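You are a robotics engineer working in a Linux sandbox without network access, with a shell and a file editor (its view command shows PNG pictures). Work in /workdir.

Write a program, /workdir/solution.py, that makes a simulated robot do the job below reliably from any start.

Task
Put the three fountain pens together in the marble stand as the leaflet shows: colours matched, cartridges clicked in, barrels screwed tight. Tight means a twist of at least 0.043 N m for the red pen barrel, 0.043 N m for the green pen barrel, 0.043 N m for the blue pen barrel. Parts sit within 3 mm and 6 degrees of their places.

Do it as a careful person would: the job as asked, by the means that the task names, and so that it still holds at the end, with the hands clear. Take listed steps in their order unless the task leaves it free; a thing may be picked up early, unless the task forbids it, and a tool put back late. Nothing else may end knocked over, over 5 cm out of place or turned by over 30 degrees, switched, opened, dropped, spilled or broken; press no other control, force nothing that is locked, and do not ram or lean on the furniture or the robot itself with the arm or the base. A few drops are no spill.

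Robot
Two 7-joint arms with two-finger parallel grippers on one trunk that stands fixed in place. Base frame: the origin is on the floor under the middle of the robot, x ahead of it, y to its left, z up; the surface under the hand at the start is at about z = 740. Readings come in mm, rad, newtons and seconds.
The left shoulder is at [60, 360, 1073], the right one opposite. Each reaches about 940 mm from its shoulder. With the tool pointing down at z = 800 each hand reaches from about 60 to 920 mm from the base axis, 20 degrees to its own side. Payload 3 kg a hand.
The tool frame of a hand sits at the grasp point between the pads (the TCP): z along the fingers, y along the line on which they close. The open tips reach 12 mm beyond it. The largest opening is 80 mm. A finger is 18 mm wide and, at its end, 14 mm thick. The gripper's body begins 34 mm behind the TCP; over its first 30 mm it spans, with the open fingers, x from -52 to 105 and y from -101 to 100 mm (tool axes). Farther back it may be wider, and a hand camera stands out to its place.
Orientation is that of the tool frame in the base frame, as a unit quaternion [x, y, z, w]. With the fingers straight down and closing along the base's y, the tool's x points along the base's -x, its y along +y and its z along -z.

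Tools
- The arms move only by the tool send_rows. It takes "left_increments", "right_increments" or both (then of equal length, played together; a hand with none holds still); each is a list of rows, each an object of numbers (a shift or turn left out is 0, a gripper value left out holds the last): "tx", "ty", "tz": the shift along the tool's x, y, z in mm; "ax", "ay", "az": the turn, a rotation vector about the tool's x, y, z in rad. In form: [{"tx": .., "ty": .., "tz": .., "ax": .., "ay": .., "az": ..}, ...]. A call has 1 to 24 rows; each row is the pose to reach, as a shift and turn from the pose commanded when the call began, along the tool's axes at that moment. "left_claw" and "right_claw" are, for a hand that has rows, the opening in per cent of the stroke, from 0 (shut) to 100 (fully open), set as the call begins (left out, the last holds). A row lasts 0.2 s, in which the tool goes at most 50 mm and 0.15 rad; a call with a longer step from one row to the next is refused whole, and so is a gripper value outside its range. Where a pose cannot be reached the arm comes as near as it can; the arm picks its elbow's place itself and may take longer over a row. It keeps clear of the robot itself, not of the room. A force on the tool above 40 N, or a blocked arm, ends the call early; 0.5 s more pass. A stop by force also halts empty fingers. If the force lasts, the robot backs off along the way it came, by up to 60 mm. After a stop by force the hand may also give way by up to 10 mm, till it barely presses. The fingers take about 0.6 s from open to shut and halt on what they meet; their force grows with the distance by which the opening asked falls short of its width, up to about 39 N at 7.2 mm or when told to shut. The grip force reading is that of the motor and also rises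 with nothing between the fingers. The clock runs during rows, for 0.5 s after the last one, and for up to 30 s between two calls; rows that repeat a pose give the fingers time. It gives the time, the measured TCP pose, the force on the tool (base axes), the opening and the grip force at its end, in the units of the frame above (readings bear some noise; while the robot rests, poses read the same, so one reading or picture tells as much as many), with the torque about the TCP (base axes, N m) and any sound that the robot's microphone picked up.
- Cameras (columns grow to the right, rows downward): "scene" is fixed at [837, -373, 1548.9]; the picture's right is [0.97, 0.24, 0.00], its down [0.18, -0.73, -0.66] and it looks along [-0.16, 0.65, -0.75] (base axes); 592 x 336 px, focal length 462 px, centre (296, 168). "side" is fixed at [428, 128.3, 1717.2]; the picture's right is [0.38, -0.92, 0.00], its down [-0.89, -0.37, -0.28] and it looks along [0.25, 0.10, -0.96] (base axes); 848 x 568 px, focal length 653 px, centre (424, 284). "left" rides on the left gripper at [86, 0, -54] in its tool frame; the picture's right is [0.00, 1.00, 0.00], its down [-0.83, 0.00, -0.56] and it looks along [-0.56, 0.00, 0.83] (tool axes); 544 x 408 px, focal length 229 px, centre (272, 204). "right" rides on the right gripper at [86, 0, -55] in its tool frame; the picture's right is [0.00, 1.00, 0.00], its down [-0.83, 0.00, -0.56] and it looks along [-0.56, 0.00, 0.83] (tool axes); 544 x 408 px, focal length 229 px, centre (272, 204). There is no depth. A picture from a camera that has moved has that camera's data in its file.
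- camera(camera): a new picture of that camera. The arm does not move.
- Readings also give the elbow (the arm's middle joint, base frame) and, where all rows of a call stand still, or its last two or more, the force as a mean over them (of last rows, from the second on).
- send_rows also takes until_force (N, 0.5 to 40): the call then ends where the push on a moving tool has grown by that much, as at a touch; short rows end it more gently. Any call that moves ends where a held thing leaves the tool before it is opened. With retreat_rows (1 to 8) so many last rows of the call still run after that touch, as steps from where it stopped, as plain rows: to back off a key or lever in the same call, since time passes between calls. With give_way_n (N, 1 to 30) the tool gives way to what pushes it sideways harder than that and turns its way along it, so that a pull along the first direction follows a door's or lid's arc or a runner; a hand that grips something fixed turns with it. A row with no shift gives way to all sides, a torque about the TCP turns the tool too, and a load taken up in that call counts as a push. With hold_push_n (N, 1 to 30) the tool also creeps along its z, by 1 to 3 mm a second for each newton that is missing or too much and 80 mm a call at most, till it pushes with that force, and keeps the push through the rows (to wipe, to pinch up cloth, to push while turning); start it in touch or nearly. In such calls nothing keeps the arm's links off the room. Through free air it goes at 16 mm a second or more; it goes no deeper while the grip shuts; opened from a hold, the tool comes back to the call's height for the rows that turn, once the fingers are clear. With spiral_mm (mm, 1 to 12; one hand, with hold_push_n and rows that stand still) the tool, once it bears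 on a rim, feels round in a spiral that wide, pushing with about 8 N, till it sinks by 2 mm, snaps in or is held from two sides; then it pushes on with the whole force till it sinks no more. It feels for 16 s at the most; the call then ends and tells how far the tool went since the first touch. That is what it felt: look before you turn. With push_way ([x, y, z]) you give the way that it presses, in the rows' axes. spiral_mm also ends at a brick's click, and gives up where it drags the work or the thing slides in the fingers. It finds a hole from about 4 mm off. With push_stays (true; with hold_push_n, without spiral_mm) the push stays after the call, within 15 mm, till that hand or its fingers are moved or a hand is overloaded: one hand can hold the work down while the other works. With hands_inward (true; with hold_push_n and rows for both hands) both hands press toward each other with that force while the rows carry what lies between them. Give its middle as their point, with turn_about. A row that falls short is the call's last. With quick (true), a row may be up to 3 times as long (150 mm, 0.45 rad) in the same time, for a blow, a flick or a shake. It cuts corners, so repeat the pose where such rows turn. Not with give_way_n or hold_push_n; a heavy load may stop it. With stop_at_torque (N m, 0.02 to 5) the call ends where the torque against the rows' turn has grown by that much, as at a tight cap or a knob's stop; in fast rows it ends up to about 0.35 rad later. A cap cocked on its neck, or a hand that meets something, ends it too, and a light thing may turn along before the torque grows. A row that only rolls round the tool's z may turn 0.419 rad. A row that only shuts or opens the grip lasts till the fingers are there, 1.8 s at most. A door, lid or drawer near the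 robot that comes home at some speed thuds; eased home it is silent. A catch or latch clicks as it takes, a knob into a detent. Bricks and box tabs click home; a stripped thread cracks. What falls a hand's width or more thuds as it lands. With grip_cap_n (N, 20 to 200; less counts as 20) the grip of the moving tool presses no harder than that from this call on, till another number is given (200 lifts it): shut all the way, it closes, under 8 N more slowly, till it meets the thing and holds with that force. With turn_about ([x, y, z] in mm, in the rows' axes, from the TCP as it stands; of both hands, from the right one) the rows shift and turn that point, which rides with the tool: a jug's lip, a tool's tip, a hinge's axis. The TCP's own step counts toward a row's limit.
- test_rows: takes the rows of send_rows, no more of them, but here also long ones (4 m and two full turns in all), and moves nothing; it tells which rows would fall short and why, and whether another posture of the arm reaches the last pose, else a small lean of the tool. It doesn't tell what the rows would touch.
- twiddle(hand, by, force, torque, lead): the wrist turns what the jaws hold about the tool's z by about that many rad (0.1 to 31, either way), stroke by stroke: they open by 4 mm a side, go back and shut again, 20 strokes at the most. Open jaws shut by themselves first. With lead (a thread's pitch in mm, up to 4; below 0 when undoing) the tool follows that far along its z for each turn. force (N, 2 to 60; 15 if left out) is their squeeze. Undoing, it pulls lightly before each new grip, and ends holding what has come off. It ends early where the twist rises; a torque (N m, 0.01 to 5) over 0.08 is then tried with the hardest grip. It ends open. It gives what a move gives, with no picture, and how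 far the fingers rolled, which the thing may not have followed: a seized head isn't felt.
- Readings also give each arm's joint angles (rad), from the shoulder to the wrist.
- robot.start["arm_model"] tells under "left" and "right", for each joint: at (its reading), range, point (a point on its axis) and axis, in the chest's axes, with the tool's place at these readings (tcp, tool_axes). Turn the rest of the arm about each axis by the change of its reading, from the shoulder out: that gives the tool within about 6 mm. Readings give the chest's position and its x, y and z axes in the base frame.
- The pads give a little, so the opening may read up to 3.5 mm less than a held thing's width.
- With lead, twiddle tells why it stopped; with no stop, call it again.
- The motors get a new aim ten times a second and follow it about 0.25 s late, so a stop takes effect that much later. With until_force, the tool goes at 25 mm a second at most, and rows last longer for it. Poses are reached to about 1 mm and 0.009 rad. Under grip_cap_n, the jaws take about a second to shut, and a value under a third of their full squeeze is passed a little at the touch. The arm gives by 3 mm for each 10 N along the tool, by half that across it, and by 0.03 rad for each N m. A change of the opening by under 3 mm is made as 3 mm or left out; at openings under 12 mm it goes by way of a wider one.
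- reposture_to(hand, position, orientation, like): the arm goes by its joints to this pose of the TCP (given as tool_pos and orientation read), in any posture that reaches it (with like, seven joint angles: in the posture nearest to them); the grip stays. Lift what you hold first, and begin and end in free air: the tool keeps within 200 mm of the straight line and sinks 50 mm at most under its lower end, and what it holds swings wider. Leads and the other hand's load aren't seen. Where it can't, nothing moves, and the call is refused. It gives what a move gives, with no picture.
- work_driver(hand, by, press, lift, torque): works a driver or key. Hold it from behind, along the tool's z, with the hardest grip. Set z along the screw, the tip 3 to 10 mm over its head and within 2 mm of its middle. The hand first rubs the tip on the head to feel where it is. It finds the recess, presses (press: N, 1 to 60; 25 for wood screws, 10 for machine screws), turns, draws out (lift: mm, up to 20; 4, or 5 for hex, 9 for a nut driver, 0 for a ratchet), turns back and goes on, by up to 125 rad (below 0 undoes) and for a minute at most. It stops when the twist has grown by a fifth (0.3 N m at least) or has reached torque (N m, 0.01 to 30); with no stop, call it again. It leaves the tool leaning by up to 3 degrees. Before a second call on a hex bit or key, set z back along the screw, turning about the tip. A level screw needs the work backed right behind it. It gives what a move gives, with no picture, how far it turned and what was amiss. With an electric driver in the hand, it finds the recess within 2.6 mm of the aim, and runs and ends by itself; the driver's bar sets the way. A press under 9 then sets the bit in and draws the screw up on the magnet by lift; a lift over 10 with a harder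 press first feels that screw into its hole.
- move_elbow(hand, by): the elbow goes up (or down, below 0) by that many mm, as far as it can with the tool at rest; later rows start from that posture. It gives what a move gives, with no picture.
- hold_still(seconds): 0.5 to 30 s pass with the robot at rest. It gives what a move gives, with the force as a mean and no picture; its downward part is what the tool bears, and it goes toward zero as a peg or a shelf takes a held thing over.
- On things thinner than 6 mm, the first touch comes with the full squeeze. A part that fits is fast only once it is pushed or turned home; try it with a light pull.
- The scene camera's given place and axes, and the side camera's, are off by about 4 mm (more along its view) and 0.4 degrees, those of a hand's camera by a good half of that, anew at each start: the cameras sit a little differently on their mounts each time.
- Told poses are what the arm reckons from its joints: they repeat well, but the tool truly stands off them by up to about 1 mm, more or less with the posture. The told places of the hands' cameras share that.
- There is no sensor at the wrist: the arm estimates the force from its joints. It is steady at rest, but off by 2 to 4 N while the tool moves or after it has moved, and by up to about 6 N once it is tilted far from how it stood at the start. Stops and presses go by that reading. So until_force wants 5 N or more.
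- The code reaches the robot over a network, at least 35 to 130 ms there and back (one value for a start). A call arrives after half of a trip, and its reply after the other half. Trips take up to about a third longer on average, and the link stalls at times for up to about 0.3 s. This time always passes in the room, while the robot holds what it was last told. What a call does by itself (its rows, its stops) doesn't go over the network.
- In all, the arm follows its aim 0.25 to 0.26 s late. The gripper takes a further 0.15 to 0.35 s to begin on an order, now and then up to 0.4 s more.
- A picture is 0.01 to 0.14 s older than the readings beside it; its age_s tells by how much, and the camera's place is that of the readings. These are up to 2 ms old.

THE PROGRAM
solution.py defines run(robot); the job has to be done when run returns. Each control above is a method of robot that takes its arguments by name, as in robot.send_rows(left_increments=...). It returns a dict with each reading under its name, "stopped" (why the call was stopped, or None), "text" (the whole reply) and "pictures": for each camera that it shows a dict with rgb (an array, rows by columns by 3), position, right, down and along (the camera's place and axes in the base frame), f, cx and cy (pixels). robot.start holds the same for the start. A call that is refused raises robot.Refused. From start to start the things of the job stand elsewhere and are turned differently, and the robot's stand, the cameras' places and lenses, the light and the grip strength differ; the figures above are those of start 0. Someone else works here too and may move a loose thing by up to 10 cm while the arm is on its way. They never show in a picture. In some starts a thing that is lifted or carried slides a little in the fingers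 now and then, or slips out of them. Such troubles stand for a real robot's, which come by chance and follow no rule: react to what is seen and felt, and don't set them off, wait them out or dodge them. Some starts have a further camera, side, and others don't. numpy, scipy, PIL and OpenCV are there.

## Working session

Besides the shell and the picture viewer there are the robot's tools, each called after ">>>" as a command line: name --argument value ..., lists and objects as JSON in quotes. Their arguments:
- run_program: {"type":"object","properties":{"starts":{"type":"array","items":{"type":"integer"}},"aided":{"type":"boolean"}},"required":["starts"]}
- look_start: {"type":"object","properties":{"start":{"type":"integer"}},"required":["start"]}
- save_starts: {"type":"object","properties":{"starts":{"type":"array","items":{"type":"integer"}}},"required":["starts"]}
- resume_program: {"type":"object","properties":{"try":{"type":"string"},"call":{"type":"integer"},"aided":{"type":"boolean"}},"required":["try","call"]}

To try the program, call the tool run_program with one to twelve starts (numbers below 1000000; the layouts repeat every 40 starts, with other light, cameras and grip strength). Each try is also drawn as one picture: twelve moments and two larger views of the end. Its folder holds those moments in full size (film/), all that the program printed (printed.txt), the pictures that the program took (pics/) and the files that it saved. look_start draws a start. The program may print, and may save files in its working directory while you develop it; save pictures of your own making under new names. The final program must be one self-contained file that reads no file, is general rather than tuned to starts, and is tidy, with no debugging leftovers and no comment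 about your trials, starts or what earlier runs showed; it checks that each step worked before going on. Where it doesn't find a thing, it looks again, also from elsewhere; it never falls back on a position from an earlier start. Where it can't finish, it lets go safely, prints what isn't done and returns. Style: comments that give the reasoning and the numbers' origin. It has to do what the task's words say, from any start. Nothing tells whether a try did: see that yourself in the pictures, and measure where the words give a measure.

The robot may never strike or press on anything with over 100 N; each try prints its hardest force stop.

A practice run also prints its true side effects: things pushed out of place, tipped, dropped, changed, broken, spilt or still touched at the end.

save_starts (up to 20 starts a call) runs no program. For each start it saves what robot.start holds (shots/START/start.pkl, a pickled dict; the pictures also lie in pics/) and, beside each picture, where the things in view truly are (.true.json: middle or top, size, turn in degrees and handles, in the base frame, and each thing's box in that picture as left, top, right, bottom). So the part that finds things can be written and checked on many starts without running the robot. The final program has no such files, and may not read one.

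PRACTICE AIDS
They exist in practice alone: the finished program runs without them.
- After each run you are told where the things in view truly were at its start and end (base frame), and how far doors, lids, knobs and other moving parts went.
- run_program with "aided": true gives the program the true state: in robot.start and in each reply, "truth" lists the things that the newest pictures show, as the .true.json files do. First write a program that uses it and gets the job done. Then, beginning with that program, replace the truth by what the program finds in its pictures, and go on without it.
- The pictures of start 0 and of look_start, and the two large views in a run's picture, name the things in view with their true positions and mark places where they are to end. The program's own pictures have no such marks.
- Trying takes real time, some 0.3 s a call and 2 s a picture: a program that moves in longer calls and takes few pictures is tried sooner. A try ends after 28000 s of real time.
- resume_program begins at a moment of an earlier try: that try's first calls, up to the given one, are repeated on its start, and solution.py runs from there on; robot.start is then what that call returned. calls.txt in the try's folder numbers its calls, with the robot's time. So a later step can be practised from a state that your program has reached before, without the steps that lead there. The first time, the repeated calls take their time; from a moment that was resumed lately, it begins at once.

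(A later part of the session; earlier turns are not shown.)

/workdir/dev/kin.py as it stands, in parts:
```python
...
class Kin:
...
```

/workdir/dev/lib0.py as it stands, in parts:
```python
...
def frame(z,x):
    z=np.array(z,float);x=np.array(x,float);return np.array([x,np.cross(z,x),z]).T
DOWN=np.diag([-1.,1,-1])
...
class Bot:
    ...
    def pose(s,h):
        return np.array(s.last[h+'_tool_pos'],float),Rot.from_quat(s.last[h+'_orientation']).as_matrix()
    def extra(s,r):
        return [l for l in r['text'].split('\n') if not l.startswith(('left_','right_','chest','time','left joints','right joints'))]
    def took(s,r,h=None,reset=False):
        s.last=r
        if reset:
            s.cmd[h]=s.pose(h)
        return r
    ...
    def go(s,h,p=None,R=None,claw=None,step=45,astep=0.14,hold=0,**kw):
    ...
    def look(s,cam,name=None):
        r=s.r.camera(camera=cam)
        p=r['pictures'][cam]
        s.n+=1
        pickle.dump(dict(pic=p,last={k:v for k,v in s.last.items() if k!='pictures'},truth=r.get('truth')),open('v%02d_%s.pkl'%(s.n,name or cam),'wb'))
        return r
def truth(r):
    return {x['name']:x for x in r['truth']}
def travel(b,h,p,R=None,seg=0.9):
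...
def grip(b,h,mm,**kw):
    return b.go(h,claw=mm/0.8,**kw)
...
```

```bash
cd /workdir; cat dev/kin.py dev/lib0.py > solution.py; cat >> solution.py <<'EOF'
def tr(b,w=''):
    T=truth(b.last); B=T['blue pen barrel']; N=T['blue nib section']; r=b.last
    print(w,'B',B['centre'],B['yaw'],B['tilt'],B['foot_top_z'],'sect',N['yaw'],'rel',(N['yaw']-B['yaw'])%360,'F',r['left_force'],'M',r['left_moment'],r['stopped'],b.extra(r))
Bot.say=lambda *a:None
def run(robot):
    b=Bot(robot)
    b.look('left')
    S=np.array([743.0,318.5,891.])
    K=Kin(robot.start,'left')
    for k in range(8):
        for j in range(4):
            r=b.took(robot.send_rows(left_increments=[dict(az=0.4*(i+1)/2) for i in range(2)],hold_push_n=20),'left',True)
            tr(b,'turn')
        p,R=b.pose('left'); 
        b.go('left',[S[0],S[1],p[2]+12],claw=24/0.8,hold=3)
        travel(b,'left',[S[0],S[1],890],DOWN,seg=3)
        grip(b,'left',0); tr(b,'grip')
    b.look('left')
EOF
sed -i "s/^        print('        q'.*$//" solution.py
```

```text
(no output)
```

>>> resume_program --try "009_start1" --call 199 --aided true

```text
start 1: the program ran to its end; ended at 270 s after 58 calls; force stops 0; side effects: fp barrel blue is still touched; picture: runs/010_start1/film.png
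truly, at the start (base frame, mm): marble pen stand middle [737.0, 251.0, 771.0], turned 85.0 degrees; red nib section middle [627.0, 165.0, 761.0], turned -93.0 degrees; green nib section middle [632.0, 265.0, 761.0], turned -93.0 degrees; blue nib section middle [630.0, 215.0, 761.0], turned -93.0 degrees; red ink cartridge middle [685.0, 4.0, 775.0], turned -160.0 degrees; red pen barrel middle [749.0, -26.0, 805.0], turned -160.0 degrees; green ink cartridge middle [703.0, -43.0, 775.0], turned -160.0 degrees; green pen barrel middle [715.0, 68.0, 805.0], turned -160.0 degrees; blue ink cartridge middle [668.0, 51.0, 775.0], turned -160.0 degrees; blue pen barrel middle [732.0, 21.0, 805.0], turned -160.0 degrees; shop door lever middle [389.0, 572.0, 1021.0], turned to -0.0 degrees (shut 0.0, open 40.0); dispenser cheek middle [705.0, -165.0, 766.0], turned -83.0 degrees; dispenser cheek middle [670.0, -225.0, 766.0], turned -97.0 degrees; spindle knob middle [670.0, -320.0, 756.0], turned 180.0 degrees; tape rail middle [800.0, -200.0, 752.0], turned -95.0 degrees; tape spindle middle [670.0, -420.0, 809.0], turned 180.0 degrees
truly, at the end (base frame, mm): marble pen stand middle [737.0, 250.0, 771.0], turned 85.0 degrees; red nib section middle [627.0, 164.0, 761.0], turned -93.0 degrees; green nib section middle [632.0, 264.0, 761.0], turned -93.0 degrees; blue nib section middle [743.0, 318.0, 797.0], turned 71.0 degrees; red ink cartridge middle [685.0, 4.0, 775.0], turned -160.0 degrees; red pen barrel middle [749.0, -25.0, 805.0], turned -160.0 degrees; green ink cartridge middle [702.0, -43.0, 775.0], turned -160.0 degrees; green pen barrel middle [714.0, 68.0, 805.0], turned -160.0 degrees; blue pen barrel middle [743.0, 318.0, 860.0], turned 15.0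 degrees; pen rest middle [638.0, 214.0, 749.0], turned -93.0 degrees; leaflet middle [960.0, 279.0, 873.0], turned -92.0 degrees; tape spindle middle [670.0, -420.0, 809.0], turned 180.0 degrees; peg block middle [708.0, 13.0, 759.0], turned -70.0 degrees; spindle knob middle [670.0, -320.0, 756.0], turned 180.0 degrees; dispenser cheek middle [670.0, -225.0, 766.0], turned -97.0 degrees; dispenser cheek middle [705.0, -165.0, 766.0], turned -83.0 degrees
truly, parts that move: shop door lever turns from 0 (shut) to 40 (open) degrees: -0 at the start, -0 to -0 on the way, -0 at the end
5, 0.6, -0.5] M [-0.05, 0.08, 0.12] None []
turn B [745.0, 318.0, 860.0] -13.0 1 [816.0, 905.0] sect -125.0 rel 248.0 F [-0.3, 0.3, 15.3] M [0.1, 0.0, 0.18] None []
turn B [745.0, 317.0, 860.0] -35.0 2 [816.0, 905.0] sect -126.0 rel 269.0 F [-0.2, 0.9, 19.4] M [-0.07, -0.03, 0.15] None []
turn B [745.0, 317.0, 860.0] -57.0 2 [816.0, 905.0] sect -126.0 rel 291.0 F [-2.4, -0.4, 18.8] M [-0.1, 0.02, 0.19] None []
turn B [745.0, 317.0, 860.0] -79.0 1 [816.0, 905.0] sect -126.0 rel 313.0 F [-1.2, 1.2, 18.3] M [-0.15, 0.22, 0.08] None []
grip B [744.0, 318.0, 860.0] -80.0 0 [816.0, 904.0] sect -126.0 rel 314.0 F [0.6, -0.3, -0.7] M [-0.03, -0.03, 0.14] None []
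turn B [746.0, 317.0, 860.0] -101.0 2 [816.0, 905.0] sect -128.0 rel 333.0 F [-2.1, 0.0, 16.7] M [-0.03, -0.09, 0.21] None []
turn B [746.0, 317.0, 860.0] -124.0 2 [816.0, 904.0] sect -128.0 rel 356.0 F [-0.5, 0.7, 19.4] M [-0.24, -0.06, 0.09] None []
turn B [745.0, 317.0, 860.0] -146.0 2 [816.0, 904.0] sect -128.0 rel 18.0 F [-1.8, 0.8, 18.9] M [0.0, 0.21, 0.09] None []
turn B [745.0, 317.0, 860.0] -169.0 1 [816.0, 904.0] sect -129.0 rel 40.0 F [0.2, -0.3, 19.0] M [0.03, 0.3, 0.16] None []
grip B [744.0, 318.0, 860.0] -169.0 0 [816.0, 904.0] sect -129.0 rel 40.0 F [-0.6, 0.0, -0.4] M [-0.02, -0.05, 0.09] None []
turn B [745.0, 318.0, 860.0] 170.0 2 [816.0, 904.0] sect -139.0 rel 51.0 F [-1.8, 0.7, 16.6] M [-0.05, -0.14, 0.06] None []
turn B [745.0, 317.0, 860.0] 149.0 2 [816.0, 904.0] sect -155.0 rel 56.0 F [-1.2, 0.2, 19.6] M [-0.09, 0.06, 0.14] None []
turn B [745.0, 317.0, 860.0] 127.0 2 [816.0, 904.0] sect -177.0 rel 56.0 F [-0.5, 0.1, 19.2] M [0.07, -0.03, 0.11] None []
turn B [745.0, 317.0, 860.0] 105.0 1 [816.0, 904.0] sect 161.0 rel 56.0 F [0.1, -0.2, 18.6] M [-0.05, 0.13, 0.27] None []
grip B [744.0, 318.0, 860.0] 105.0 0 [816.0, 904.0] sect 161.0 rel 56.0 F [-0.4, 0.4, -0.2] M [0.03, -0.02, 0.11] None []
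turn B [745.0, 318.0, 860.0] 82.0 1 [816.0, 904.0] sect 138.0 rel 56.0 F [-0.9, 1.9, 14.3] M [-0.13, -0.09, 0.01] None []
turn B [745.0, 318.0, 860.0] 60.0 2 [816.0, 904.0] sect 117.0 rel 57.0 F [-0.5, 0.3, 20.4] M [-0.03, 0.01, 0.14] None []
turn B [745.0, 317.0, 860.0] 38.0 2 [816.0, 904.0] sect 94.0 rel 56.0 F [-1.8, 0.5, 19.4] M [-0.13, -0.01, 0.23] None []
turn B [745.0, 317.0, 860.0] 15.0 2 [816.0, 904.0] sect 72.0 rel 57.0 F [-2.5, 0.4, 20.5] M [0.02, 0.13, 0.18] None []
grip B [743.0, 318.0, 860.0] 15.0 1 [816.0, 904.0] sect 71.0 rel 56.0 F [-0.2, -0.2, -0.6] M [0.0, -0.1, 0.18] None []
```

```bash
cd /workdir; cut -c1-200 runs/010_start1/printed.txt
```

```text
turn B [744.0, 318.0, 861.0] -9.0 1 [817.0, 906.0] sect -113.0 rel 256.0 F [-1.0, 0.1, 15.4] M [-0.02, -0.02, 0.09] None []
turn B [745.0, 317.0, 861.0] -32.0 1 [817.0, 906.0] sect -113.0 rel 279.0 F [-0.3, -0.5, 19.2] M [-0.04, -0.03, 0.11] None []
turn B [745.0, 317.0, 861.0] -55.0 1 [817.0, 906.0] sect -113.0 rel 302.0 F [-1.2, -0.2, 19.1] M [-0.02, 0.02, 0.09] None []
turn B [745.0, 318.0, 861.0] -78.0 1 [817.0, 905.0] sect -114.0 rel 324.0 F [-0.8, 0.3, 19.1] M [-0.11, 0.13, 0.13] None []
grip B [744.0, 318.0, 861.0] -78.0 0 [817.0, 905.0] sect -114.0 rel 324.0 F [-0.2, 0.3, 0.0] M [0.01, -0.12, 0.14] None []
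turn B [745.0, 317.0, 861.0] -100.0 2 [817.0, 905.0] sect -112.0 rel 348.0 F [-0.6, 0.3, 15.9] M [-0.02, 0.02, 0.15] None []
turn B [745.0, 317.0, 861.0] -123.0 2 [817.0, 905.0] sect -112.0 rel 11.0 F [-0.8, -0.1, 20.0] M [0.09, 0.17, 0.09] None []
turn B [745.0, 316.0, 861.0] -146.0 2 [817.0, 905.0] sect -112.0 rel 34.0 F [-2.8, -0.5, 18.6] M [-0.13, 0.2, 0.26] None []
turn B [744.0, 317.0, 861.0] -169.0 1 [817.0, 905.0] sect -113.0 rel 56.0 F [-2.0, 0.2, 19.5] M [0.01, 0.24, 0.1] None []
grip B [744.0, 318.0, 861.0] -175.0 0 [817.0, 905.0] sect -119.0 rel 56.0 F [0.0, 0.6, -0.8] M [0.05, -0.07, 0.05] None []
turn B [745.0, 317.0, 861.0] 163.0 2 [817.0, 905.0] sect -119.0 rel 78.0 F [-0.5, 0.3, 16.6] M [-0.08, 0.03, 0.19] None []
turn B [745.0, 317.0, 861.0] 140.0 2 [817.0, 905.0] sect -120.0 rel 100.0 F [-0.3, -1.7, 20.4] M [0.03, 0.16, 0.16] None []
turn B [745.0, 317.0, 861.0] 118.0 2 [817.0, 905.0] sect -120.0 rel 122.0 F [-2.4, 0.3, 19.6] M [-0.16, 0.01, 0.19] None []
turn B [745.0, 317.0, 861.0] 96.0 1 [816.0, 905.0] sect -120.0 rel 144.0 F [-2.5, -0.5, 19.1] M [0.17, 0.13, 0.02] None []
grip B [743.0, 318.0, 861.0] 99.0 0 [817.0, 905.0] sect -118.0 rel 143.0 F [0.8, 0.3, -0.5] M [0.0, 0.01, 0.07] None []
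turn B [745.0, 317.0, 861.0] 77.0 2 [817.0, 905.0] sect -120.0 rel 163.0 F [-1.7, 0.4, 16.1] M [0.04, 0.03, 0.0] None []
turn B [745.0, 317.0, 861.0] 54.0 2 [816.0, 905.0] sect -121.0 rel 185.0 F [-2.3, -0.8, 19.8] M [-0.07, 0.04, 0.1] None []
turn B [745.0, 317.0, 861.0] 32.0 1 [816.0, 905.0] sect -121.0 rel 207.0 F [-2.0, -0.9, 17.9] M [0.04, 0.06, 0.07] None []
turn B [745.0, 317.0, 860.0] 9.0 1 [816.0, 905.0] sect -122.0 rel 229.0 F [-3.5, -1.1, 18.9] M [-0.03, 0.13, 0.06] None []
grip B [744.0, 318.0, 861.0] 10.0 0 [817.0, 905.0] sect -124.0 rel 226.0 F [0.5, 0.6, -0.5] M [-0.05, 0.08, 0.12] None []
turn B [745.0, 318.0, 860.0] -13.0 1 [816.0, 905.0] sect -125.0 rel 248.0 F [-0.3, 0.3, 15.3] M [0.1, 0.0, 0.18] None []
turn B [745.0, 317.0, 860.0] -35.0 2 [816.0, 905.0] sect -126.0 rel 269.0 F [-0.2, 0.9, 19.4] M [-0.07, -0.03, 0.15] None []
turn B [745.0, 317.0, 860.0] -57.0 2 [816.0, 905.0] sect -126.0 rel 291.0 F [-2.4, -0.4, 18.8] M [-0.1, 0.02, 0.19] None []
turn B [745.0, 317.0, 860.0] -79.0 1 [816.0, 905.0] sect -126.0 rel 313.0 F [-1.2, 1.2, 18.3] M [-0.15, 0.22, 0.08] None []
grip B [744.0, 318.0, 860.0] -80.0 0 [816.0, 904.0] sect -126.0 rel 314.0 F [0.6, -0.3, -0.7] M [-0.03, -0.03, 0.14] None []
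turn B [746.0, 317.0, 860.0] -101.0 2 [816.0, 905.0] sect -128.0 rel 333.0 F [-2.1, 0.0, 16.7] M [-0.03, -0.09, 0.21] None []
turn B [746.0, 317.0, 860.0] -124.0 2 [816.0, 904.0] sect -128.0 rel 356.0 F [-0.5, 0.7, 19.4] M [-0.24, -0.06, 0.09] None []
turn B [745.0, 317.0, 860.0] -146.0 2 [816.0, 904.0] sect -128.0 rel 18.0 F [-1.8, 0.8, 18.9] M [0.0, 0.21, 0.09] None []
turn B [745.0, 317.0, 860.0] -169.0 1 [816.0, 904.0] sect -129.0 rel 40.0 F [0.2, -0.3, 19.0] M [0.03, 0.3, 0.16] None []
grip B [744.0, 318.0, 860.0] -169.0 0 [816.0, 904.0] sect -129.0 rel 40.0 F [-0.6, 0.0, -0.4] M [-0.02, -0.05, 0.09] None []
turn B [745.0, 318.0, 860.0] 170.0 2 [816.0, 904.0] sect -139.0 rel 51.0 F [-1.8, 0.7, 16.6] M [-0.05, -0.14, 0.06] None []
turn B [745.0, 317.0, 860.0] 149.0 2 [816.0, 904.0] sect -155.0 rel 56.0 F [-1.2, 0.2, 19.6] M [-0.09, 0.06, 0.14] None []
turn B [745.0, 317.0, 860.0] 127.0 2 [816.0, 904.0] sect -177.0 rel 56.0 F [-0.5, 0.1, 19.2] M [0.07, -0.03, 0.11] None []
turn B [745.0, 317.0, 860.0] 105.0 1 [816.0, 904.0] sect 161.0 rel 56.0 F [0.1, -0.2, 18.6] M [-0.05, 0.13, 0.27] None []
grip B [744.0, 318.0, 860.0] 105.0 0 [816.0, 904.0] sect 161.0 rel 56.0 F [-0.4, 0.4, -0.2] M [0.03, -0.02, 0.11] None []
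turn B [745.0, 318.0, 860.0] 82.0 1 [816.0, 904.0] sect 138.0 rel 56.0 F [-0.9, 1.9, 14.3] M [-0.13, -0.09, 0.01] None []
turn B [745.0, 318.0, 860.0] 60.0 2 [816.0, 904.0] sect 117.0 rel 57.0 F [-0.5, 0.3, 20.4] M [-0.03, 0.01, 0.14] None []
turn B [745.0, 317.0, 860.0] 38.0 2 [816.0, 904.0] sect 94.0 rel 56.0 F [-1.8, 0.5, 19.4] M [-0.13, -0.01, 0.23] None []
turn B [745.0, 317.0, 860.0] 15.0 2 [816.0, 904.0] sect 72.0 rel 57.0 F [-2.5, 0.4, 20.5] M [0.02, 0.13, 0.18] None []
grip B [743.0, 318.0, 860.0] 15.0 1 [816.0, 904.0] sect 71.0 rel 56.0 F [-0.2, -0.2, -0.6] M [0.0, -0.1, 0.18] None []
```

```bash
cd /workdir; cat dev/kin.py dev/lib0.py > solution.py; sed -i "s/^        print('        q'.*$//" solution.py; cat >> solution.py <<'EOF'
def tr(b,w=''):
    T=truth(b.last); B=T['blue pen barrel']; N=T['blue nib section']; r=b.last
    print('%.1f'%r['time'],w,'B',B['yaw'],B['tilt'],'sect',N['yaw'],'rel',(N['yaw']-B['yaw'])%360,'P',r['left_tool_pos'],'F',r['left_force'],'M',r['left_moment'],r['stopped'],b.extra(r))
Bot.say=lambda *a:None
def run(robot):
    b=Bot(robot)
    b.look('left')
    S=np.array([743.0,318.5,891.])
    K=Kin(robot.start,'left')
    for t in (1,1,3,3):
        b.took(robot.hold_still(seconds=t)); tr(b,'still%d'%t)
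    print(b.last['text'])
    def regrip():
        p,R=b.pose('left'); 
        b.go('left',[S[0],S[1],p[2]+12],claw=24/0.8,hold=3)
        travel(b,'left',[S[0],S[1],890],DOWN,seg=3)
        grip(b,'left',0); tr(b,'grip')
    for tq in (0.02,0.03,0.04,0.05,0.07,0.1):
        r=b.took(robot.send_rows(left_increments=[{}]*5,hold_push_n=20,push_stays=True),'left',True); tr(b,'push')
        b.took(robot.hold_still(seconds=2)); tr(b,'still')
        r=b.took(robot.send_rows(left_increments=[dict(az=0.06*(i+1)) for i in range(10)],hold_push_n=20,push_stays=True,stop_at_torque=tq),'left',True)
        tr(b,'turn %.2f'%tq)
        b.took(robot.hold_still(seconds=2)); tr(b,'still')
        if tq in (0.03,0.05): regrip()
    regrip()
    b.go('left',claw=30,hold=3)
    for tq in (0.02,0.03,0.04,0.06):
        r=b.took(robot.send_rows(left_increments=[dict(az=0.06*(i+1)) for i in range(6)],stop_at_torque=tq),'left',True)
        tr(b,'free %.2f'%tq)
        b.took(robot.hold_still(seconds=2)); tr(b,'still')
EOF
tail -2 runs/010_start1/calls.txt
```

```text
256 270.0 s send_rows
257 270.0 s camera
```

>>> resume_program --try "010_start1" --call 257 --aided true

```text
start 1: the program ran to its end; ended at 354 s after 47 calls; force stops 0; side effects: none; picture: runs/011_start1/film.png
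truly, at the start (base frame, mm): marble pen stand middle [737.0, 251.0, 771.0], turned 85.0 degrees; red nib section middle [627.0, 165.0, 761.0], turned -93.0 degrees; green nib section middle [632.0, 265.0, 761.0], turned -93.0 degrees; blue nib section middle [630.0, 215.0, 761.0], turned -93.0 degrees; red ink cartridge middle [685.0, 4.0, 775.0], turned -160.0 degrees; red pen barrel middle [749.0, -26.0, 805.0], turned -160.0 degrees; green ink cartridge middle [703.0, -43.0, 775.0], turned -160.0 degrees; green pen barrel middle [715.0, 68.0, 805.0], turned -160.0 degrees; blue ink cartridge middle [668.0, 51.0, 775.0], turned -160.0 degrees; blue pen barrel middle [732.0, 21.0, 805.0], turned -160.0 degrees; shop door lever middle [389.0, 572.0, 1021.0], turned to -0.0 degrees (shut 0.0, open 40.0); dispenser cheek middle [705.0, -165.0, 766.0], turned -83.0 degrees; dispenser cheek middle [670.0, -225.0, 766.0], turned -97.0 degrees; spindle knob middle [670.0, -320.0, 756.0], turned 180.0 degrees; tape rail middle [800.0, -200.0, 752.0], turned -95.0 degrees; tape spindle middle [670.0, -420.0, 809.0], turned 180.0 degrees
truly, at the end (base frame, mm): marble pen stand middle [737.0, 250.0, 771.0], turned 85.0 degrees; red nib section middle [627.0, 164.0, 761.0], turned -93.0 degrees; green nib section middle [632.0, 264.0, 761.0], turned -93.0 degrees; blue nib section middle [744.0, 318.0, 797.0], turned 67.0 degrees; red ink cartridge middle [685.0, 4.0, 775.0], turned -160.0 degrees; red pen barrel middle [749.0, -25.0, 805.0], turned -160.0 degrees; green ink cartridge middle [702.0, -43.0, 775.0], turned -160.0 degrees; green pen barrel middle [714.0, 68.0, 805.0], turned -160.0 degrees; blue pen barrel middle [744.0, 318.0, 860.0], turned 11.0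 degrees; pen rest middle [638.0, 214.0, 749.0], turned -93.0 degrees; leaflet middle [960.0, 279.0, 873.0], turned -92.0 degrees; tape spindle middle [670.0, -420.0, 809.0], turned 180.0 degrees; peg block middle [708.0, 13.0, 759.0], turned -70.0 degrees; spindle knob middle [670.0, -320.0, 756.0], turned 180.0 degrees; dispenser cheek middle [670.0, -225.0, 766.0], turned -97.0 degrees; dispenser cheek middle [705.0, -165.0, 766.0], turned -83.0 degrees
truly, parts that move: shop door lever turns from 0 (shut) to 40 (open) degrees: -0 at the start, -0 to -0 on the way, -0 at the end
.2, 0.6] M [0.0, 0.0, 0.1] stopped in row 2 (left hand): the torque grew by the amount asked; the commanded pose is now the measured one ['stopped in row 2 (left hand): the torque grew by the amount asked; the commanded pose is now the measured one']
325.4 still B 13.0 2 sect 69.0 rel 56.0 P [746.2, 318.6, 889.7] F [-1.0, 0.4, 1.1] M [0.05, -0.03, 0.12] None []
327.0 push B 13.0 4 sect 69.0 rel 56.0 P [749.0, 318.5, 889.3] F [-1.7, -0.3, 20.1] M [-0.02, -0.08, 0.12] None []
329.6 still B 13.0 4 sect 69.0 rel 56.0 P [748.9, 318.5, 889.3] F [-1.1, -0.3, 20.0] M [0.03, -0.21, 0.12] None []
330.6 turn 0.10 B 11.0 4 sect 67.0 rel 56.0 P [748.6, 318.8, 889.5] F [0.2, -1.0, 0.7] M [-0.02, 0.01, 0.08] stopped in row 3 (left hand): the torque grew by the amount asked; the commanded pose is now the measured one ['stopped in row 3 (left hand): the torque grew by the amount asked; the commanded pose is now the measured one']
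333.1 still B 11.0 4 sect 67.0 rel 56.0 P [748.7, 318.7, 889.5] F [0.2, -0.7, -0.1] M [0.0, 0.02, 0.08] None []
336.6 grip B 11.0 0 sect 67.0 rel 56.0 P [743.6, 318.3, 890.0] F [0.4, -0.1, 0.6] M [0.01, -0.02, 0.25] None []
340.1 free 0.02 B 11.0 0 sect 67.0 rel 56.0 P [743.3, 318.4, 890.2] F [0.3, -0.4, 0.3] M [0.06, 0.03, 0.11] None []
342.7 still B 11.0 0 sect 67.0 rel 56.0 P [743.4, 318.5, 890.2] F [0.4, -0.4, 0.4] M [0.04, 0.03, 0.11] None []
344.6 free 0.03 B 11.0 0 sect 67.0 rel 56.0 P [743.1, 318.9, 890.0] F [0.6, 0.8, -0.4] M [-0.14, 0.04, 0.0] None []
347.1 still B 11.0 0 sect 67.0 rel 56.0 P [743.1, 318.5, 890.0] F [0.5, 0.5, -0.2] M [-0.14, 0.03, 0.04] None []
348.1 free 0.04 B 11.0 0 sect 67.0 rel 56.0 P [743.0, 318.5, 889.9] F [0.7, -0.5, 0.2] M [0.12, 0.01, 0.05] stopped in row 3 (left hand): the torque grew by the amount asked; the commanded pose is now the measured one ['stopped in row 3 (left hand): the torque grew by the amount asked; the commanded pose is now the measured one']
350.7 still B 11.0 0 sect 67.0 rel 56.0 P [743.1, 318.4, 890.0] F [0.7, -0.6, 0.1] M [0.13, 0.02, 0.04] None []
351.8 free 0.06 B 11.0 0 sect 67.0 rel 56.0 P [743.0, 318.2, 890.0] F [0.2, -0.4, -0.3] M [0.09, -0.01, -0.02] stopped in row 3 (left hand): the torque grew by the amount asked; the commanded pose is now the measured one ['stopped in row 3 (left hand): the torque grew by the amount asked; the commanded pose is now the measured one']
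354.4 still B 11.0 0 sect 67.0 rel 56.0 P [743.0, 318.1, 890.1] F [0.3, -0.4, -0.4] M [0.09, 0.0, -0.02] None []
```

```bash
cd /workdir; cut -c1-300 runs/011_start1/printed.txt
```

```text
271.7 still1 B 15.0 1 sect 71.0 rel 56.0 P [742.9, 318.3, 890.3] F [-0.3, -0.1, -0.6] M [0.0, -0.11, 0.18] None []
273.3 still1 B 15.0 1 sect 71.0 rel 56.0 P [742.9, 318.3, 890.3] F [-0.2, 0.0, -0.5] M [0.0, -0.11, 0.18] None []
276.9 still3 B 15.0 1 sect 71.0 rel 56.0 P [742.9, 318.3, 890.3] F [-0.2, -0.1, -0.5] M [0.0, -0.12, 0.18] None []
280.4 still3 B 15.0 1 sect 71.0 rel 56.0 P [742.9, 318.3, 890.3] F [-0.2, -0.1, -0.5] M [0.01, -0.1, 0.18] None []
time: 280.4
left_tool_pos: [742.9, 318.3, 890.3]
left_orientation: [-0.001, 1.0, 0.0, 0.001]
left_force: [-0.2, -0.1, -0.5]
left_mean force: [-0.21, -0.16, -0.49]
left_moment: [0.01, -0.1, 0.18]
left_grip_width: 13.9
left_grip_force: 41.3
left_joint angles: [0.035, 0.616, 0.03, 1.66, -0.023, 0.866, 0.077]
left_elbow: [310.1, 349.1, 1283.1]
right_tool_pos: [520.2, -300.3, 1079.8]
right_orientation: [-0.001, 1.0, -0.001, -0.001]
right_force: [0.7, 1.0, 0.5]
right_mean force: [0.73, 0.81, 0.54]
right_moment: [-0.21, 0.07, -0.02]
right_grip_width: 29.8
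right_grip_force: 0.0
right_joint angles: [0.113, -0.255, 0.016, 2.328, 0.003, 1.07, 0.126]
right_elbow: [60.0, -359.1, 1400.0]
chest position: [-0.0, -0.1, 1073.1]
chest axes: [[1.0, 0.0, 0.0], [0.0, 1.0, 0.0], [0.0, 0.0, 1.0]]
282.0 push B 15.0 2 sect 71.0 rel 56.0 P [745.7, 318.5, 890.0] F [-2.4, -0.8, 19.6] M [0.09, -0.17, 0.24] None []
284.6 still B 15.0 2 sect 71.0 rel 56.0 P [745.9, 318.5, 890.0] F [-1.8, -0.8, 19.5] M [0.08, -0.21, 0.24] None []
285.4 turn 0.02 B 15.0 2 sect 71.0 rel 56.0 P [746.4, 318.7, 890.4] F [-0.5, -1.4, 1.9] M [0.13, 0.02, 0.22] stopped in row 2 (left hand): the torque grew by the amount asked; the commanded pose is now the measured one ['stopped in row 2 (left hand): the torque grew by the amount asked; the commande
288.0 still B 15.0 2 sect 71.0 rel 56.0 P [746.4, 318.8, 890.4] F [-0.5, -1.4, 2.1] M [0.15, 0.0, 0.23] None []
289.6 push B 15.0 4 sect 71.0 rel 56.0 P [749.2, 318.6, 889.7] F [-0.8, 0.0, 20.0] M [0.02, 0.01, 0.22] None []
292.1 still B 15.0 4 sect 71.0 rel 56.0 P [749.2, 318.6, 889.7] F [-0.6, -0.1, 19.8] M [0.02, 0.0, 0.22] None []
293.1 turn 0.03 B 14.0 4 sect 70.0 rel 56.0 P [749.0, 318.9, 890.0] F [-0.5, 0.7, 1.4] M [-0.04, 0.06, 0.09] stopped in row 2 (left hand): the torque grew by the amount asked; the commanded pose is now the measured one ['stopped in row 2 (left hand): the torque grew by the amount asked; the commande
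295.6 still B 14.0 4 sect 70.0 rel 56.0 P [749.0, 318.7, 890.0] F [-0.3, 0.8, 0.5] M [-0.06, 0.06, 0.08] None []
299.1 grip B 13.0 0 sect 70.0 rel 57.0 P [742.8, 318.2, 889.9] F [-0.3, -0.8, 0.1] M [-0.02, -0.07, 0.15] None []
300.6 push B 14.0 2 sect 70.0 rel 56.0 P [745.5, 318.5, 889.7] F [-0.1, -0.6, 20.1] M [-0.02, -0.04, 0.12] None []
303.2 still B 14.0 2 sect 70.0 rel 56.0 P [745.6, 318.4, 889.7] F [0.0, -0.7, 20.2] M [-0.02, -0.06, 0.13] None []
304.1 turn 0.04 B 13.0 2 sect 70.0 rel 57.0 P [745.4, 318.4, 889.9] F [-0.7, -0.1, 0.7] M [0.01, -0.12, 0.14] stopped in row 2 (left hand): the torque grew by the amount asked; the commanded pose is now the measured one ['stopped in row 2 (left hand): the torque grew by the amount asked; the command
306.7 still B 13.0 2 sect 69.0 rel 56.0 P [745.4, 318.4, 889.9] F [-0.8, -0.2, 0.5] M [0.02, -0.13, 0.15] None []
308.3 push B 13.0 4 sect 70.0 rel 57.0 P [748.3, 318.2, 889.5] F [-0.9, -0.8, 19.6] M [0.1, -0.08, 0.11] None []
310.9 still B 13.0 4 sect 70.0 rel 57.0 P [748.3, 318.2, 889.5] F [-0.7, -0.9, 19.5] M [0.12, -0.07, 0.11] None []
311.8 turn 0.05 B 13.0 4 sect 69.0 rel 56.0 P [748.7, 318.7, 889.7] F [-0.2, 0.3, 0.6] M [0.08, 0.03, 0.15] stopped in row 2 (left hand): the torque grew by the amount asked; the commanded pose is now the measured one ['stopped in row 2 (left hand): the torque grew by the amount asked; the commanded
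314.3 still B 13.0 4 sect 69.0 rel 56.0 P [748.8, 318.5, 889.7] F [-0.2, 0.5, 0.4] M [0.07, 0.06, 0.15] None []
317.8 grip B 13.0 0 sect 69.0 rel 56.0 P [743.0, 318.5, 890.0] F [0.2, 0.2, -0.5] M [-0.05, 0.01, 0.08] None []
319.3 push B 13.0 2 sect 69.0 rel 56.0 P [745.7, 318.5, 889.6] F [-0.6, 0.7, 19.8] M [-0.08, 0.08, 0.11] None []
321.9 still B 13.0 2 sect 69.0 rel 56.0 P [745.9, 318.5, 889.6] F [-0.2, 0.7, 19.5] M [-0.08, 0.03, 0.11] None []
322.8 turn 0.07 B 13.0 2 sect 69.0 rel 56.0 P [745.6, 319.0, 889.7] F [-1.0, 0.2, 0.6] M [0.0, 0.0, 0.1] stopped in row 2 (left hand): the torque grew by the amount asked; the commanded pose is now the measured one ['stopped in row 2 (left hand): the torque grew by the amount asked; the commanded po
325.4 still B 13.0 2 sect 69.0 rel 56.0 P [746.2, 318.6, 889.7] F [-1.0, 0.4, 1.1] M [0.05, -0.03, 0.12] None []
327.0 push B 13.0 4 sect 69.0 rel 56.0 P [749.0, 318.5, 889.3] F [-1.7, -0.3, 20.1] M [-0.02, -0.08, 0.12] None []
329.6 still B 13.0 4 sect 69.0 rel 56.0 P [748.9, 318.5, 889.3] F [-1.1, -0.3, 20.0] M [0.03, -0.21, 0.12] None []
330.6 turn 0.10 B 11.0 4 sect 67.0 rel 56.0 P [748.6, 318.8, 889.5] F [0.2, -1.0, 0.7] M [-0.02, 0.01, 0.08] stopped in row 3 (left hand): the torque grew by the amount asked; the commanded pose is now the measured one ['stopped in row 3 (left hand): the torque grew by the amount asked; the commande
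333.1 still B 11.0 4 sect 67.0 rel 56.0 P [748.7, 318.7, 889.5] F [0.2, -0.7, -0.1] M [0.0, 0.02, 0.08] None []
336.6 grip B 11.0 0 sect 67.0 rel 56.0 P [743.6, 318.3, 890.0] F [0.4, -0.1, 0.6] M [0.01, -0.02, 0.25] None []
340.1 free 0.02 B 11.0 0 sect 67.0 rel 56.0 P [743.3, 318.4, 890.2] F [0.3, -0.4, 0.3] M [0.06, 0.03, 0.11] None []
342.7 still B 11.0 0 sect 67.0 rel 56.0 P [743.4, 318.5, 890.2] F [0.4, -0.4, 0.4] M [0.04, 0.03, 0.11] None []
344.6 free 0.03 B 11.0 0 sect 67.0 rel 56.0 P [743.1, 318.9, 890.0] F [0.6, 0.8, -0.4] M [-0.14, 0.04, 0.0] None []
347.1 still B 11.0 0 sect 67.0 rel 56.0 P [743.1, 318.5, 890.0] F [0.5, 0.5, -0.2] M [-0.14, 0.03, 0.04] None []
348.1 free 0.04 B 11.0 0 sect 67.0 rel 56.0 P [743.0, 318.5, 889.9] F [0.7, -0.5, 0.2] M [0.12, 0.01, 0.05] stopped in row 3 (left hand): the torque grew by the amount asked; the commanded pose is now the measured one ['stopped in row 3 (left hand): the torque grew by the amount asked; the commanded
350.7 still B 11.0 0 sect 67.0 rel 56.0 P [743.1, 318.4, 890.0] F [0.7, -0.6, 0.1] M [0.13, 0.02, 0.04] None []
351.8 free 0.06 B 11.0 0 sect 67.0 rel 56.0 P [743.0, 318.2, 890.0] F [0.2, -0.4, -0.3] M [0.09, -0.01, -0.02] stopped in row 3 (left hand): the torque grew by the amount asked; the commanded pose is now the measured one ['stopped in row 3 (left hand): the torque grew by the amount asked; the comman
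354.4 still B 11.0 0 sect 67.0 rel 56.0 P [743.0, 318.1, 890.1] F [0.3, -0.4, -0.4] M [0.09, 0.0, -0.02] None []
```

```bash
cd /workdir; cat dev/kin.py dev/lib0.py > solution.py; sed -i "s/^        print('        q'.*$//" solution.py; cat >> solution.py <<'EOF'
def tr(b,w=''):
    T=truth(b.last); B=T['blue pen barrel']; N=T['blue nib section']; r=b.last
    print('%.1f'%r['time'],w,'B',B['yaw'],B['tilt'],'S',N['yaw'],'rel',(N['yaw']-B['yaw'])%360,'F',r['left_force'],'M',r['left_moment'],'RF',r['right_force'],'RM',r['right_moment'],str(b.extra(r))[:60])
Bot.say=lambda *a:None
def run(robot):
    b=Bot(robot)
    b.look('left')
    S=np.array([743.0,318.5,890.])
    for push in (12,20,25,30):
        grip(b,'left',0)
        r=b.took(robot.send_rows(left_increments=[{}]*5+[dict(az=0.2*(i+1)) for i in range(5)],hold_push_n=push),'left',True); tr(b,'push%d'%push)
        p,R=b.pose('left'); 
        b.go('left',[S[0],S[1],p[2]+12],claw=24/0.8,hold=3)
        travel(b,'left',S,DOWN,seg=3); tr(b,'free')
    grip(b,'left',0)
    b.go('left',S+[0,0,110])
    H=np.array([620,50,1090.])
    travel(b,'left',H,DOWN)
    b.look('left')
    RH=frame([0,1,0],[0,0,-1])
    c=np.array(truth(b.last)['blue nib section']['centre']) if 0 else H+[0,0,-93]
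    travel(b,'right',c+[0,-70,8],RH)
    grip(b,'right',30)
    b.look('right')
    b.go('right',c+[0,-3.4,8]); 
    grip(b,'right',0); tr(b,'both')
    for k in range(8):
        b.took(robot.send_rows(left_increments=[dict(az=-0.1)])); tr(b,'undo')
    for k in range(45):
        b.took(robot.send_rows(left_increments=[dict(az=0.05)])); tr(b,'do')
EOF
tail -2 runs/011_start1/calls.txt
```

```text
303 351.8 s send_rows
304 354.4 s hold_still
```

>>> resume_program --try "010_start1" --call 257 --aided true

```text
start 1: the program ran to its end; ended at 355 s after 81 calls; force stops 0; side effects: fp section blue is still touched; fp barrel blue is still touched; picture: runs/012_start1/film.png
truly, at the start (base frame, mm): marble pen stand middle [737.0, 251.0, 771.0], turned 85.0 degrees; red nib section middle [627.0, 165.0, 761.0], turned -93.0 degrees; green nib section middle [632.0, 265.0, 761.0], turned -93.0 degrees; blue nib section middle [630.0, 215.0, 761.0], turned -93.0 degrees; red ink cartridge middle [685.0, 4.0, 775.0], turned -160.0 degrees; red pen barrel middle [749.0, -26.0, 805.0], turned -160.0 degrees; green ink cartridge middle [703.0, -43.0, 775.0], turned -160.0 degrees; green pen barrel middle [715.0, 68.0, 805.0], turned -160.0 degrees; blue ink cartridge middle [668.0, 51.0, 775.0], turned -160.0 degrees; blue pen barrel middle [732.0, 21.0, 805.0], turned -160.0 degrees; shop door lever middle [389.0, 572.0, 1021.0], turned to -0.0 degrees (shut 0.0, open 40.0); dispenser cheek middle [705.0, -165.0, 766.0], turned -83.0 degrees; dispenser cheek middle [670.0, -225.0, 766.0], turned -97.0 degrees; spindle knob middle [670.0, -320.0, 756.0], turned 180.0 degrees; tape rail middle [800.0, -200.0, 752.0], turned -95.0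 degrees; tape spindle middle [670.0, -420.0, 809.0], turned 180.0 degrees
truly, at the end (base frame, mm): marble pen stand middle [737.0, 250.0, 771.0], turned 85.0 degrees; red nib section middle [627.0, 164.0, 761.0], turned -93.0 degrees; green nib section middle [632.0, 264.0, 761.0], turned -93.0 degrees; blue nib section middle [620.0, 49.0, 997.0], turned 142.0 degrees; red ink cartridge middle [685.0, 4.0, 775.0], turned -160.0 degrees; red pen barrel middle [749.0, -25.0, 805.0], turned -160.0 degrees; green ink cartridge middle [702.0, -43.0, 775.0], turned -160.0 degrees; green pen barrel middle [714.0, 68.0, 805.0], turned -160.0 degrees; blue pen barrel middle [620.0, 49.0, 1060.0], turned 86.0 degrees; peg block middle [708.0, 13.0, 759.0], turned -70.0 degrees; pen rest middle [638.0, 214.0, 749.0], turned -93.0 degrees; dispenser cheek middle [705.0, -165.0, 766.0], turned -83.0 degrees; dispenser cheek middle [670.0, -225.0, 766.0], turned -97.0 degrees; tape rail middle [800.0, -200.0, 752.0], turned -95.0 degrees; spindle knob middle [670.0, -320.0, 756.0], turned 180.0 degrees; leaflet middle [960.0, 279.0, 873.0], turned -92.0 degrees
truly, parts that move: shop door lever turns from 0 (shut) to 40 (open) degrees: -0 at the start, -0 to -0 on the way, -0 at the end
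RF [-1.1, 1.3, 2.4] RM [-0.22, 0.26, 0.09] []
339.6 do B 137.0 0 S -167.0 rel 56.0 F [-0.2, -1.2, -0.8] M [0.04, 0.07, 0.15] RF [-0.2, 1.1, 2.9] RM [-0.26, 0.29, 0.07] []
340.4 do B 135.0 0 S -169.0 rel 56.0 F [-0.3, -0.6, 0.1] M [0.06, 0.16, 0.29] RF [-0.1, 1.2, 3.2] RM [-0.29, 0.27, 0.05] []
341.2 do B 133.0 0 S -171.0 rel 56.0 F [-0.5, -0.5, 0.1] M [0.11, 0.04, 0.31] RF [-0.4, 1.0, 3.2] RM [-0.28, 0.28, 0.03] []
342.0 do B 131.0 0 S -173.0 rel 56.0 F [-0.1, 0.5, 0.4] M [0.05, 0.0, 0.32] RF [-0.6, 1.0, 3.3] RM [-0.29, 0.25, 0.0] []
342.8 do B 129.0 0 S -175.0 rel 56.0 F [-0.3, 0.5, -1.2] M [0.02, 0.01, 0.34] RF [-0.7, 1.0, 3.3] RM [-0.3, 0.26, -0.01] []
343.6 do B 126.0 0 S -178.0 rel 56.0 F [0.4, -0.3, -0.8] M [0.02, 0.02, 0.32] RF [-0.9, 1.2, 3.2] RM [-0.29, 0.26, 0.01] []
344.4 do B 123.0 0 S 179.0 rel 56.0 F [0.7, 0.1, -0.3] M [-0.09, 0.05, 0.31] RF [-0.8, 1.0, 3.2] RM [-0.29, 0.26, 0.05] []
345.2 do B 120.0 0 S 176.0 rel 56.0 F [0.0, 0.1, -0.1] M [-0.16, 0.03, 0.27] RF [-0.7, 1.1, 3.2] RM [-0.29, 0.25, 0.09] []
346.0 do B 117.0 0 S 174.0 rel 57.0 F [1.3, 0.0, 0.3] M [-0.06, 0.11, 0.23] RF [-0.6, 1.0, 3.2] RM [-0.29, 0.25, 0.11] []
346.8 do B 114.0 0 S 171.0 rel 57.0 F [0.0, -0.1, -0.1] M [-0.12, 0.02, 0.22] RF [-1.0, 1.1, 3.4] RM [-0.3, 0.26, 0.07] []
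347.6 do B 111.0 0 S 168.0 rel 57.0 F [0.4, -0.4, 0.3] M [0.12, 0.04, 0.27] RF [-0.9, 1.3, 3.2] RM [-0.28, 0.26, 0.03] []
348.4 do B 109.0 0 S 165.0 rel 56.0 F [0.2, 0.5, 0.9] M [0.02, 0.01, 0.34] RF [-1.0, 1.0, 3.3] RM [-0.3, 0.26, 0.01] []
349.2 do B 106.0 0 S 163.0 rel 57.0 F [0.4, -0.9, 0.2] M [0.09, -0.02, 0.31] RF [-0.7, 1.1, 3.2] RM [-0.29, 0.25, 0.0] []
349.9 do B 103.0 0 S 159.0 rel 56.0 F [-0.6, -0.3, 0.8] M [0.01, -0.23, 0.28] RF [-0.8, 1.1, 3.3] RM [-0.29, 0.25, 0.03] []
350.7 do B 100.0 0 S 157.0 rel 57.0 F [0.7, -0.4, 1.0] M [0.11, -0.08, 0.22] RF [-1.0, 1.3, 3.1] RM [-0.27, 0.25, 0.02] []
351.5 do B 97.0 0 S 154.0 rel 57.0 F [0.0, 0.2, 0.3] M [0.06, -0.12, 0.23] RF [-1.1, 1.2, 3.4] RM [-0.31, 0.26, 0.07] []
352.3 do B 94.0 0 S 151.0 rel 57.0 F [0.8, -0.3, 0.8] M [0.01, -0.12, 0.23] RF [-0.9, 1.1, 3.1] RM [-0.28, 0.26, 0.11] []
353.1 do B 92.0 0 S 148.0 rel 56.0 F [0.4, 0.3, 0.0] M [-0.02, -0.07, 0.28] RF [-0.9, 1.2, 3.4] RM [-0.3, 0.25, 0.06] []
353.9 do B 89.0 0 S 145.0 rel 56.0 F [-0.2, 0.1, -0.4] M [-0.05, -0.21, 0.28] RF [-1.1, 1.3, 3.3] RM [-0.3, 0.25, 0.03] []
354.6 do B 86.0 0 S 142.0 rel 56.0 F [-0.1, 0.2, 0.5] M [-0.12, -0.16, 0.29] RF [-0.9, 1.2, 3.3] RM [-0.29, 0.25, 0.02] []
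```

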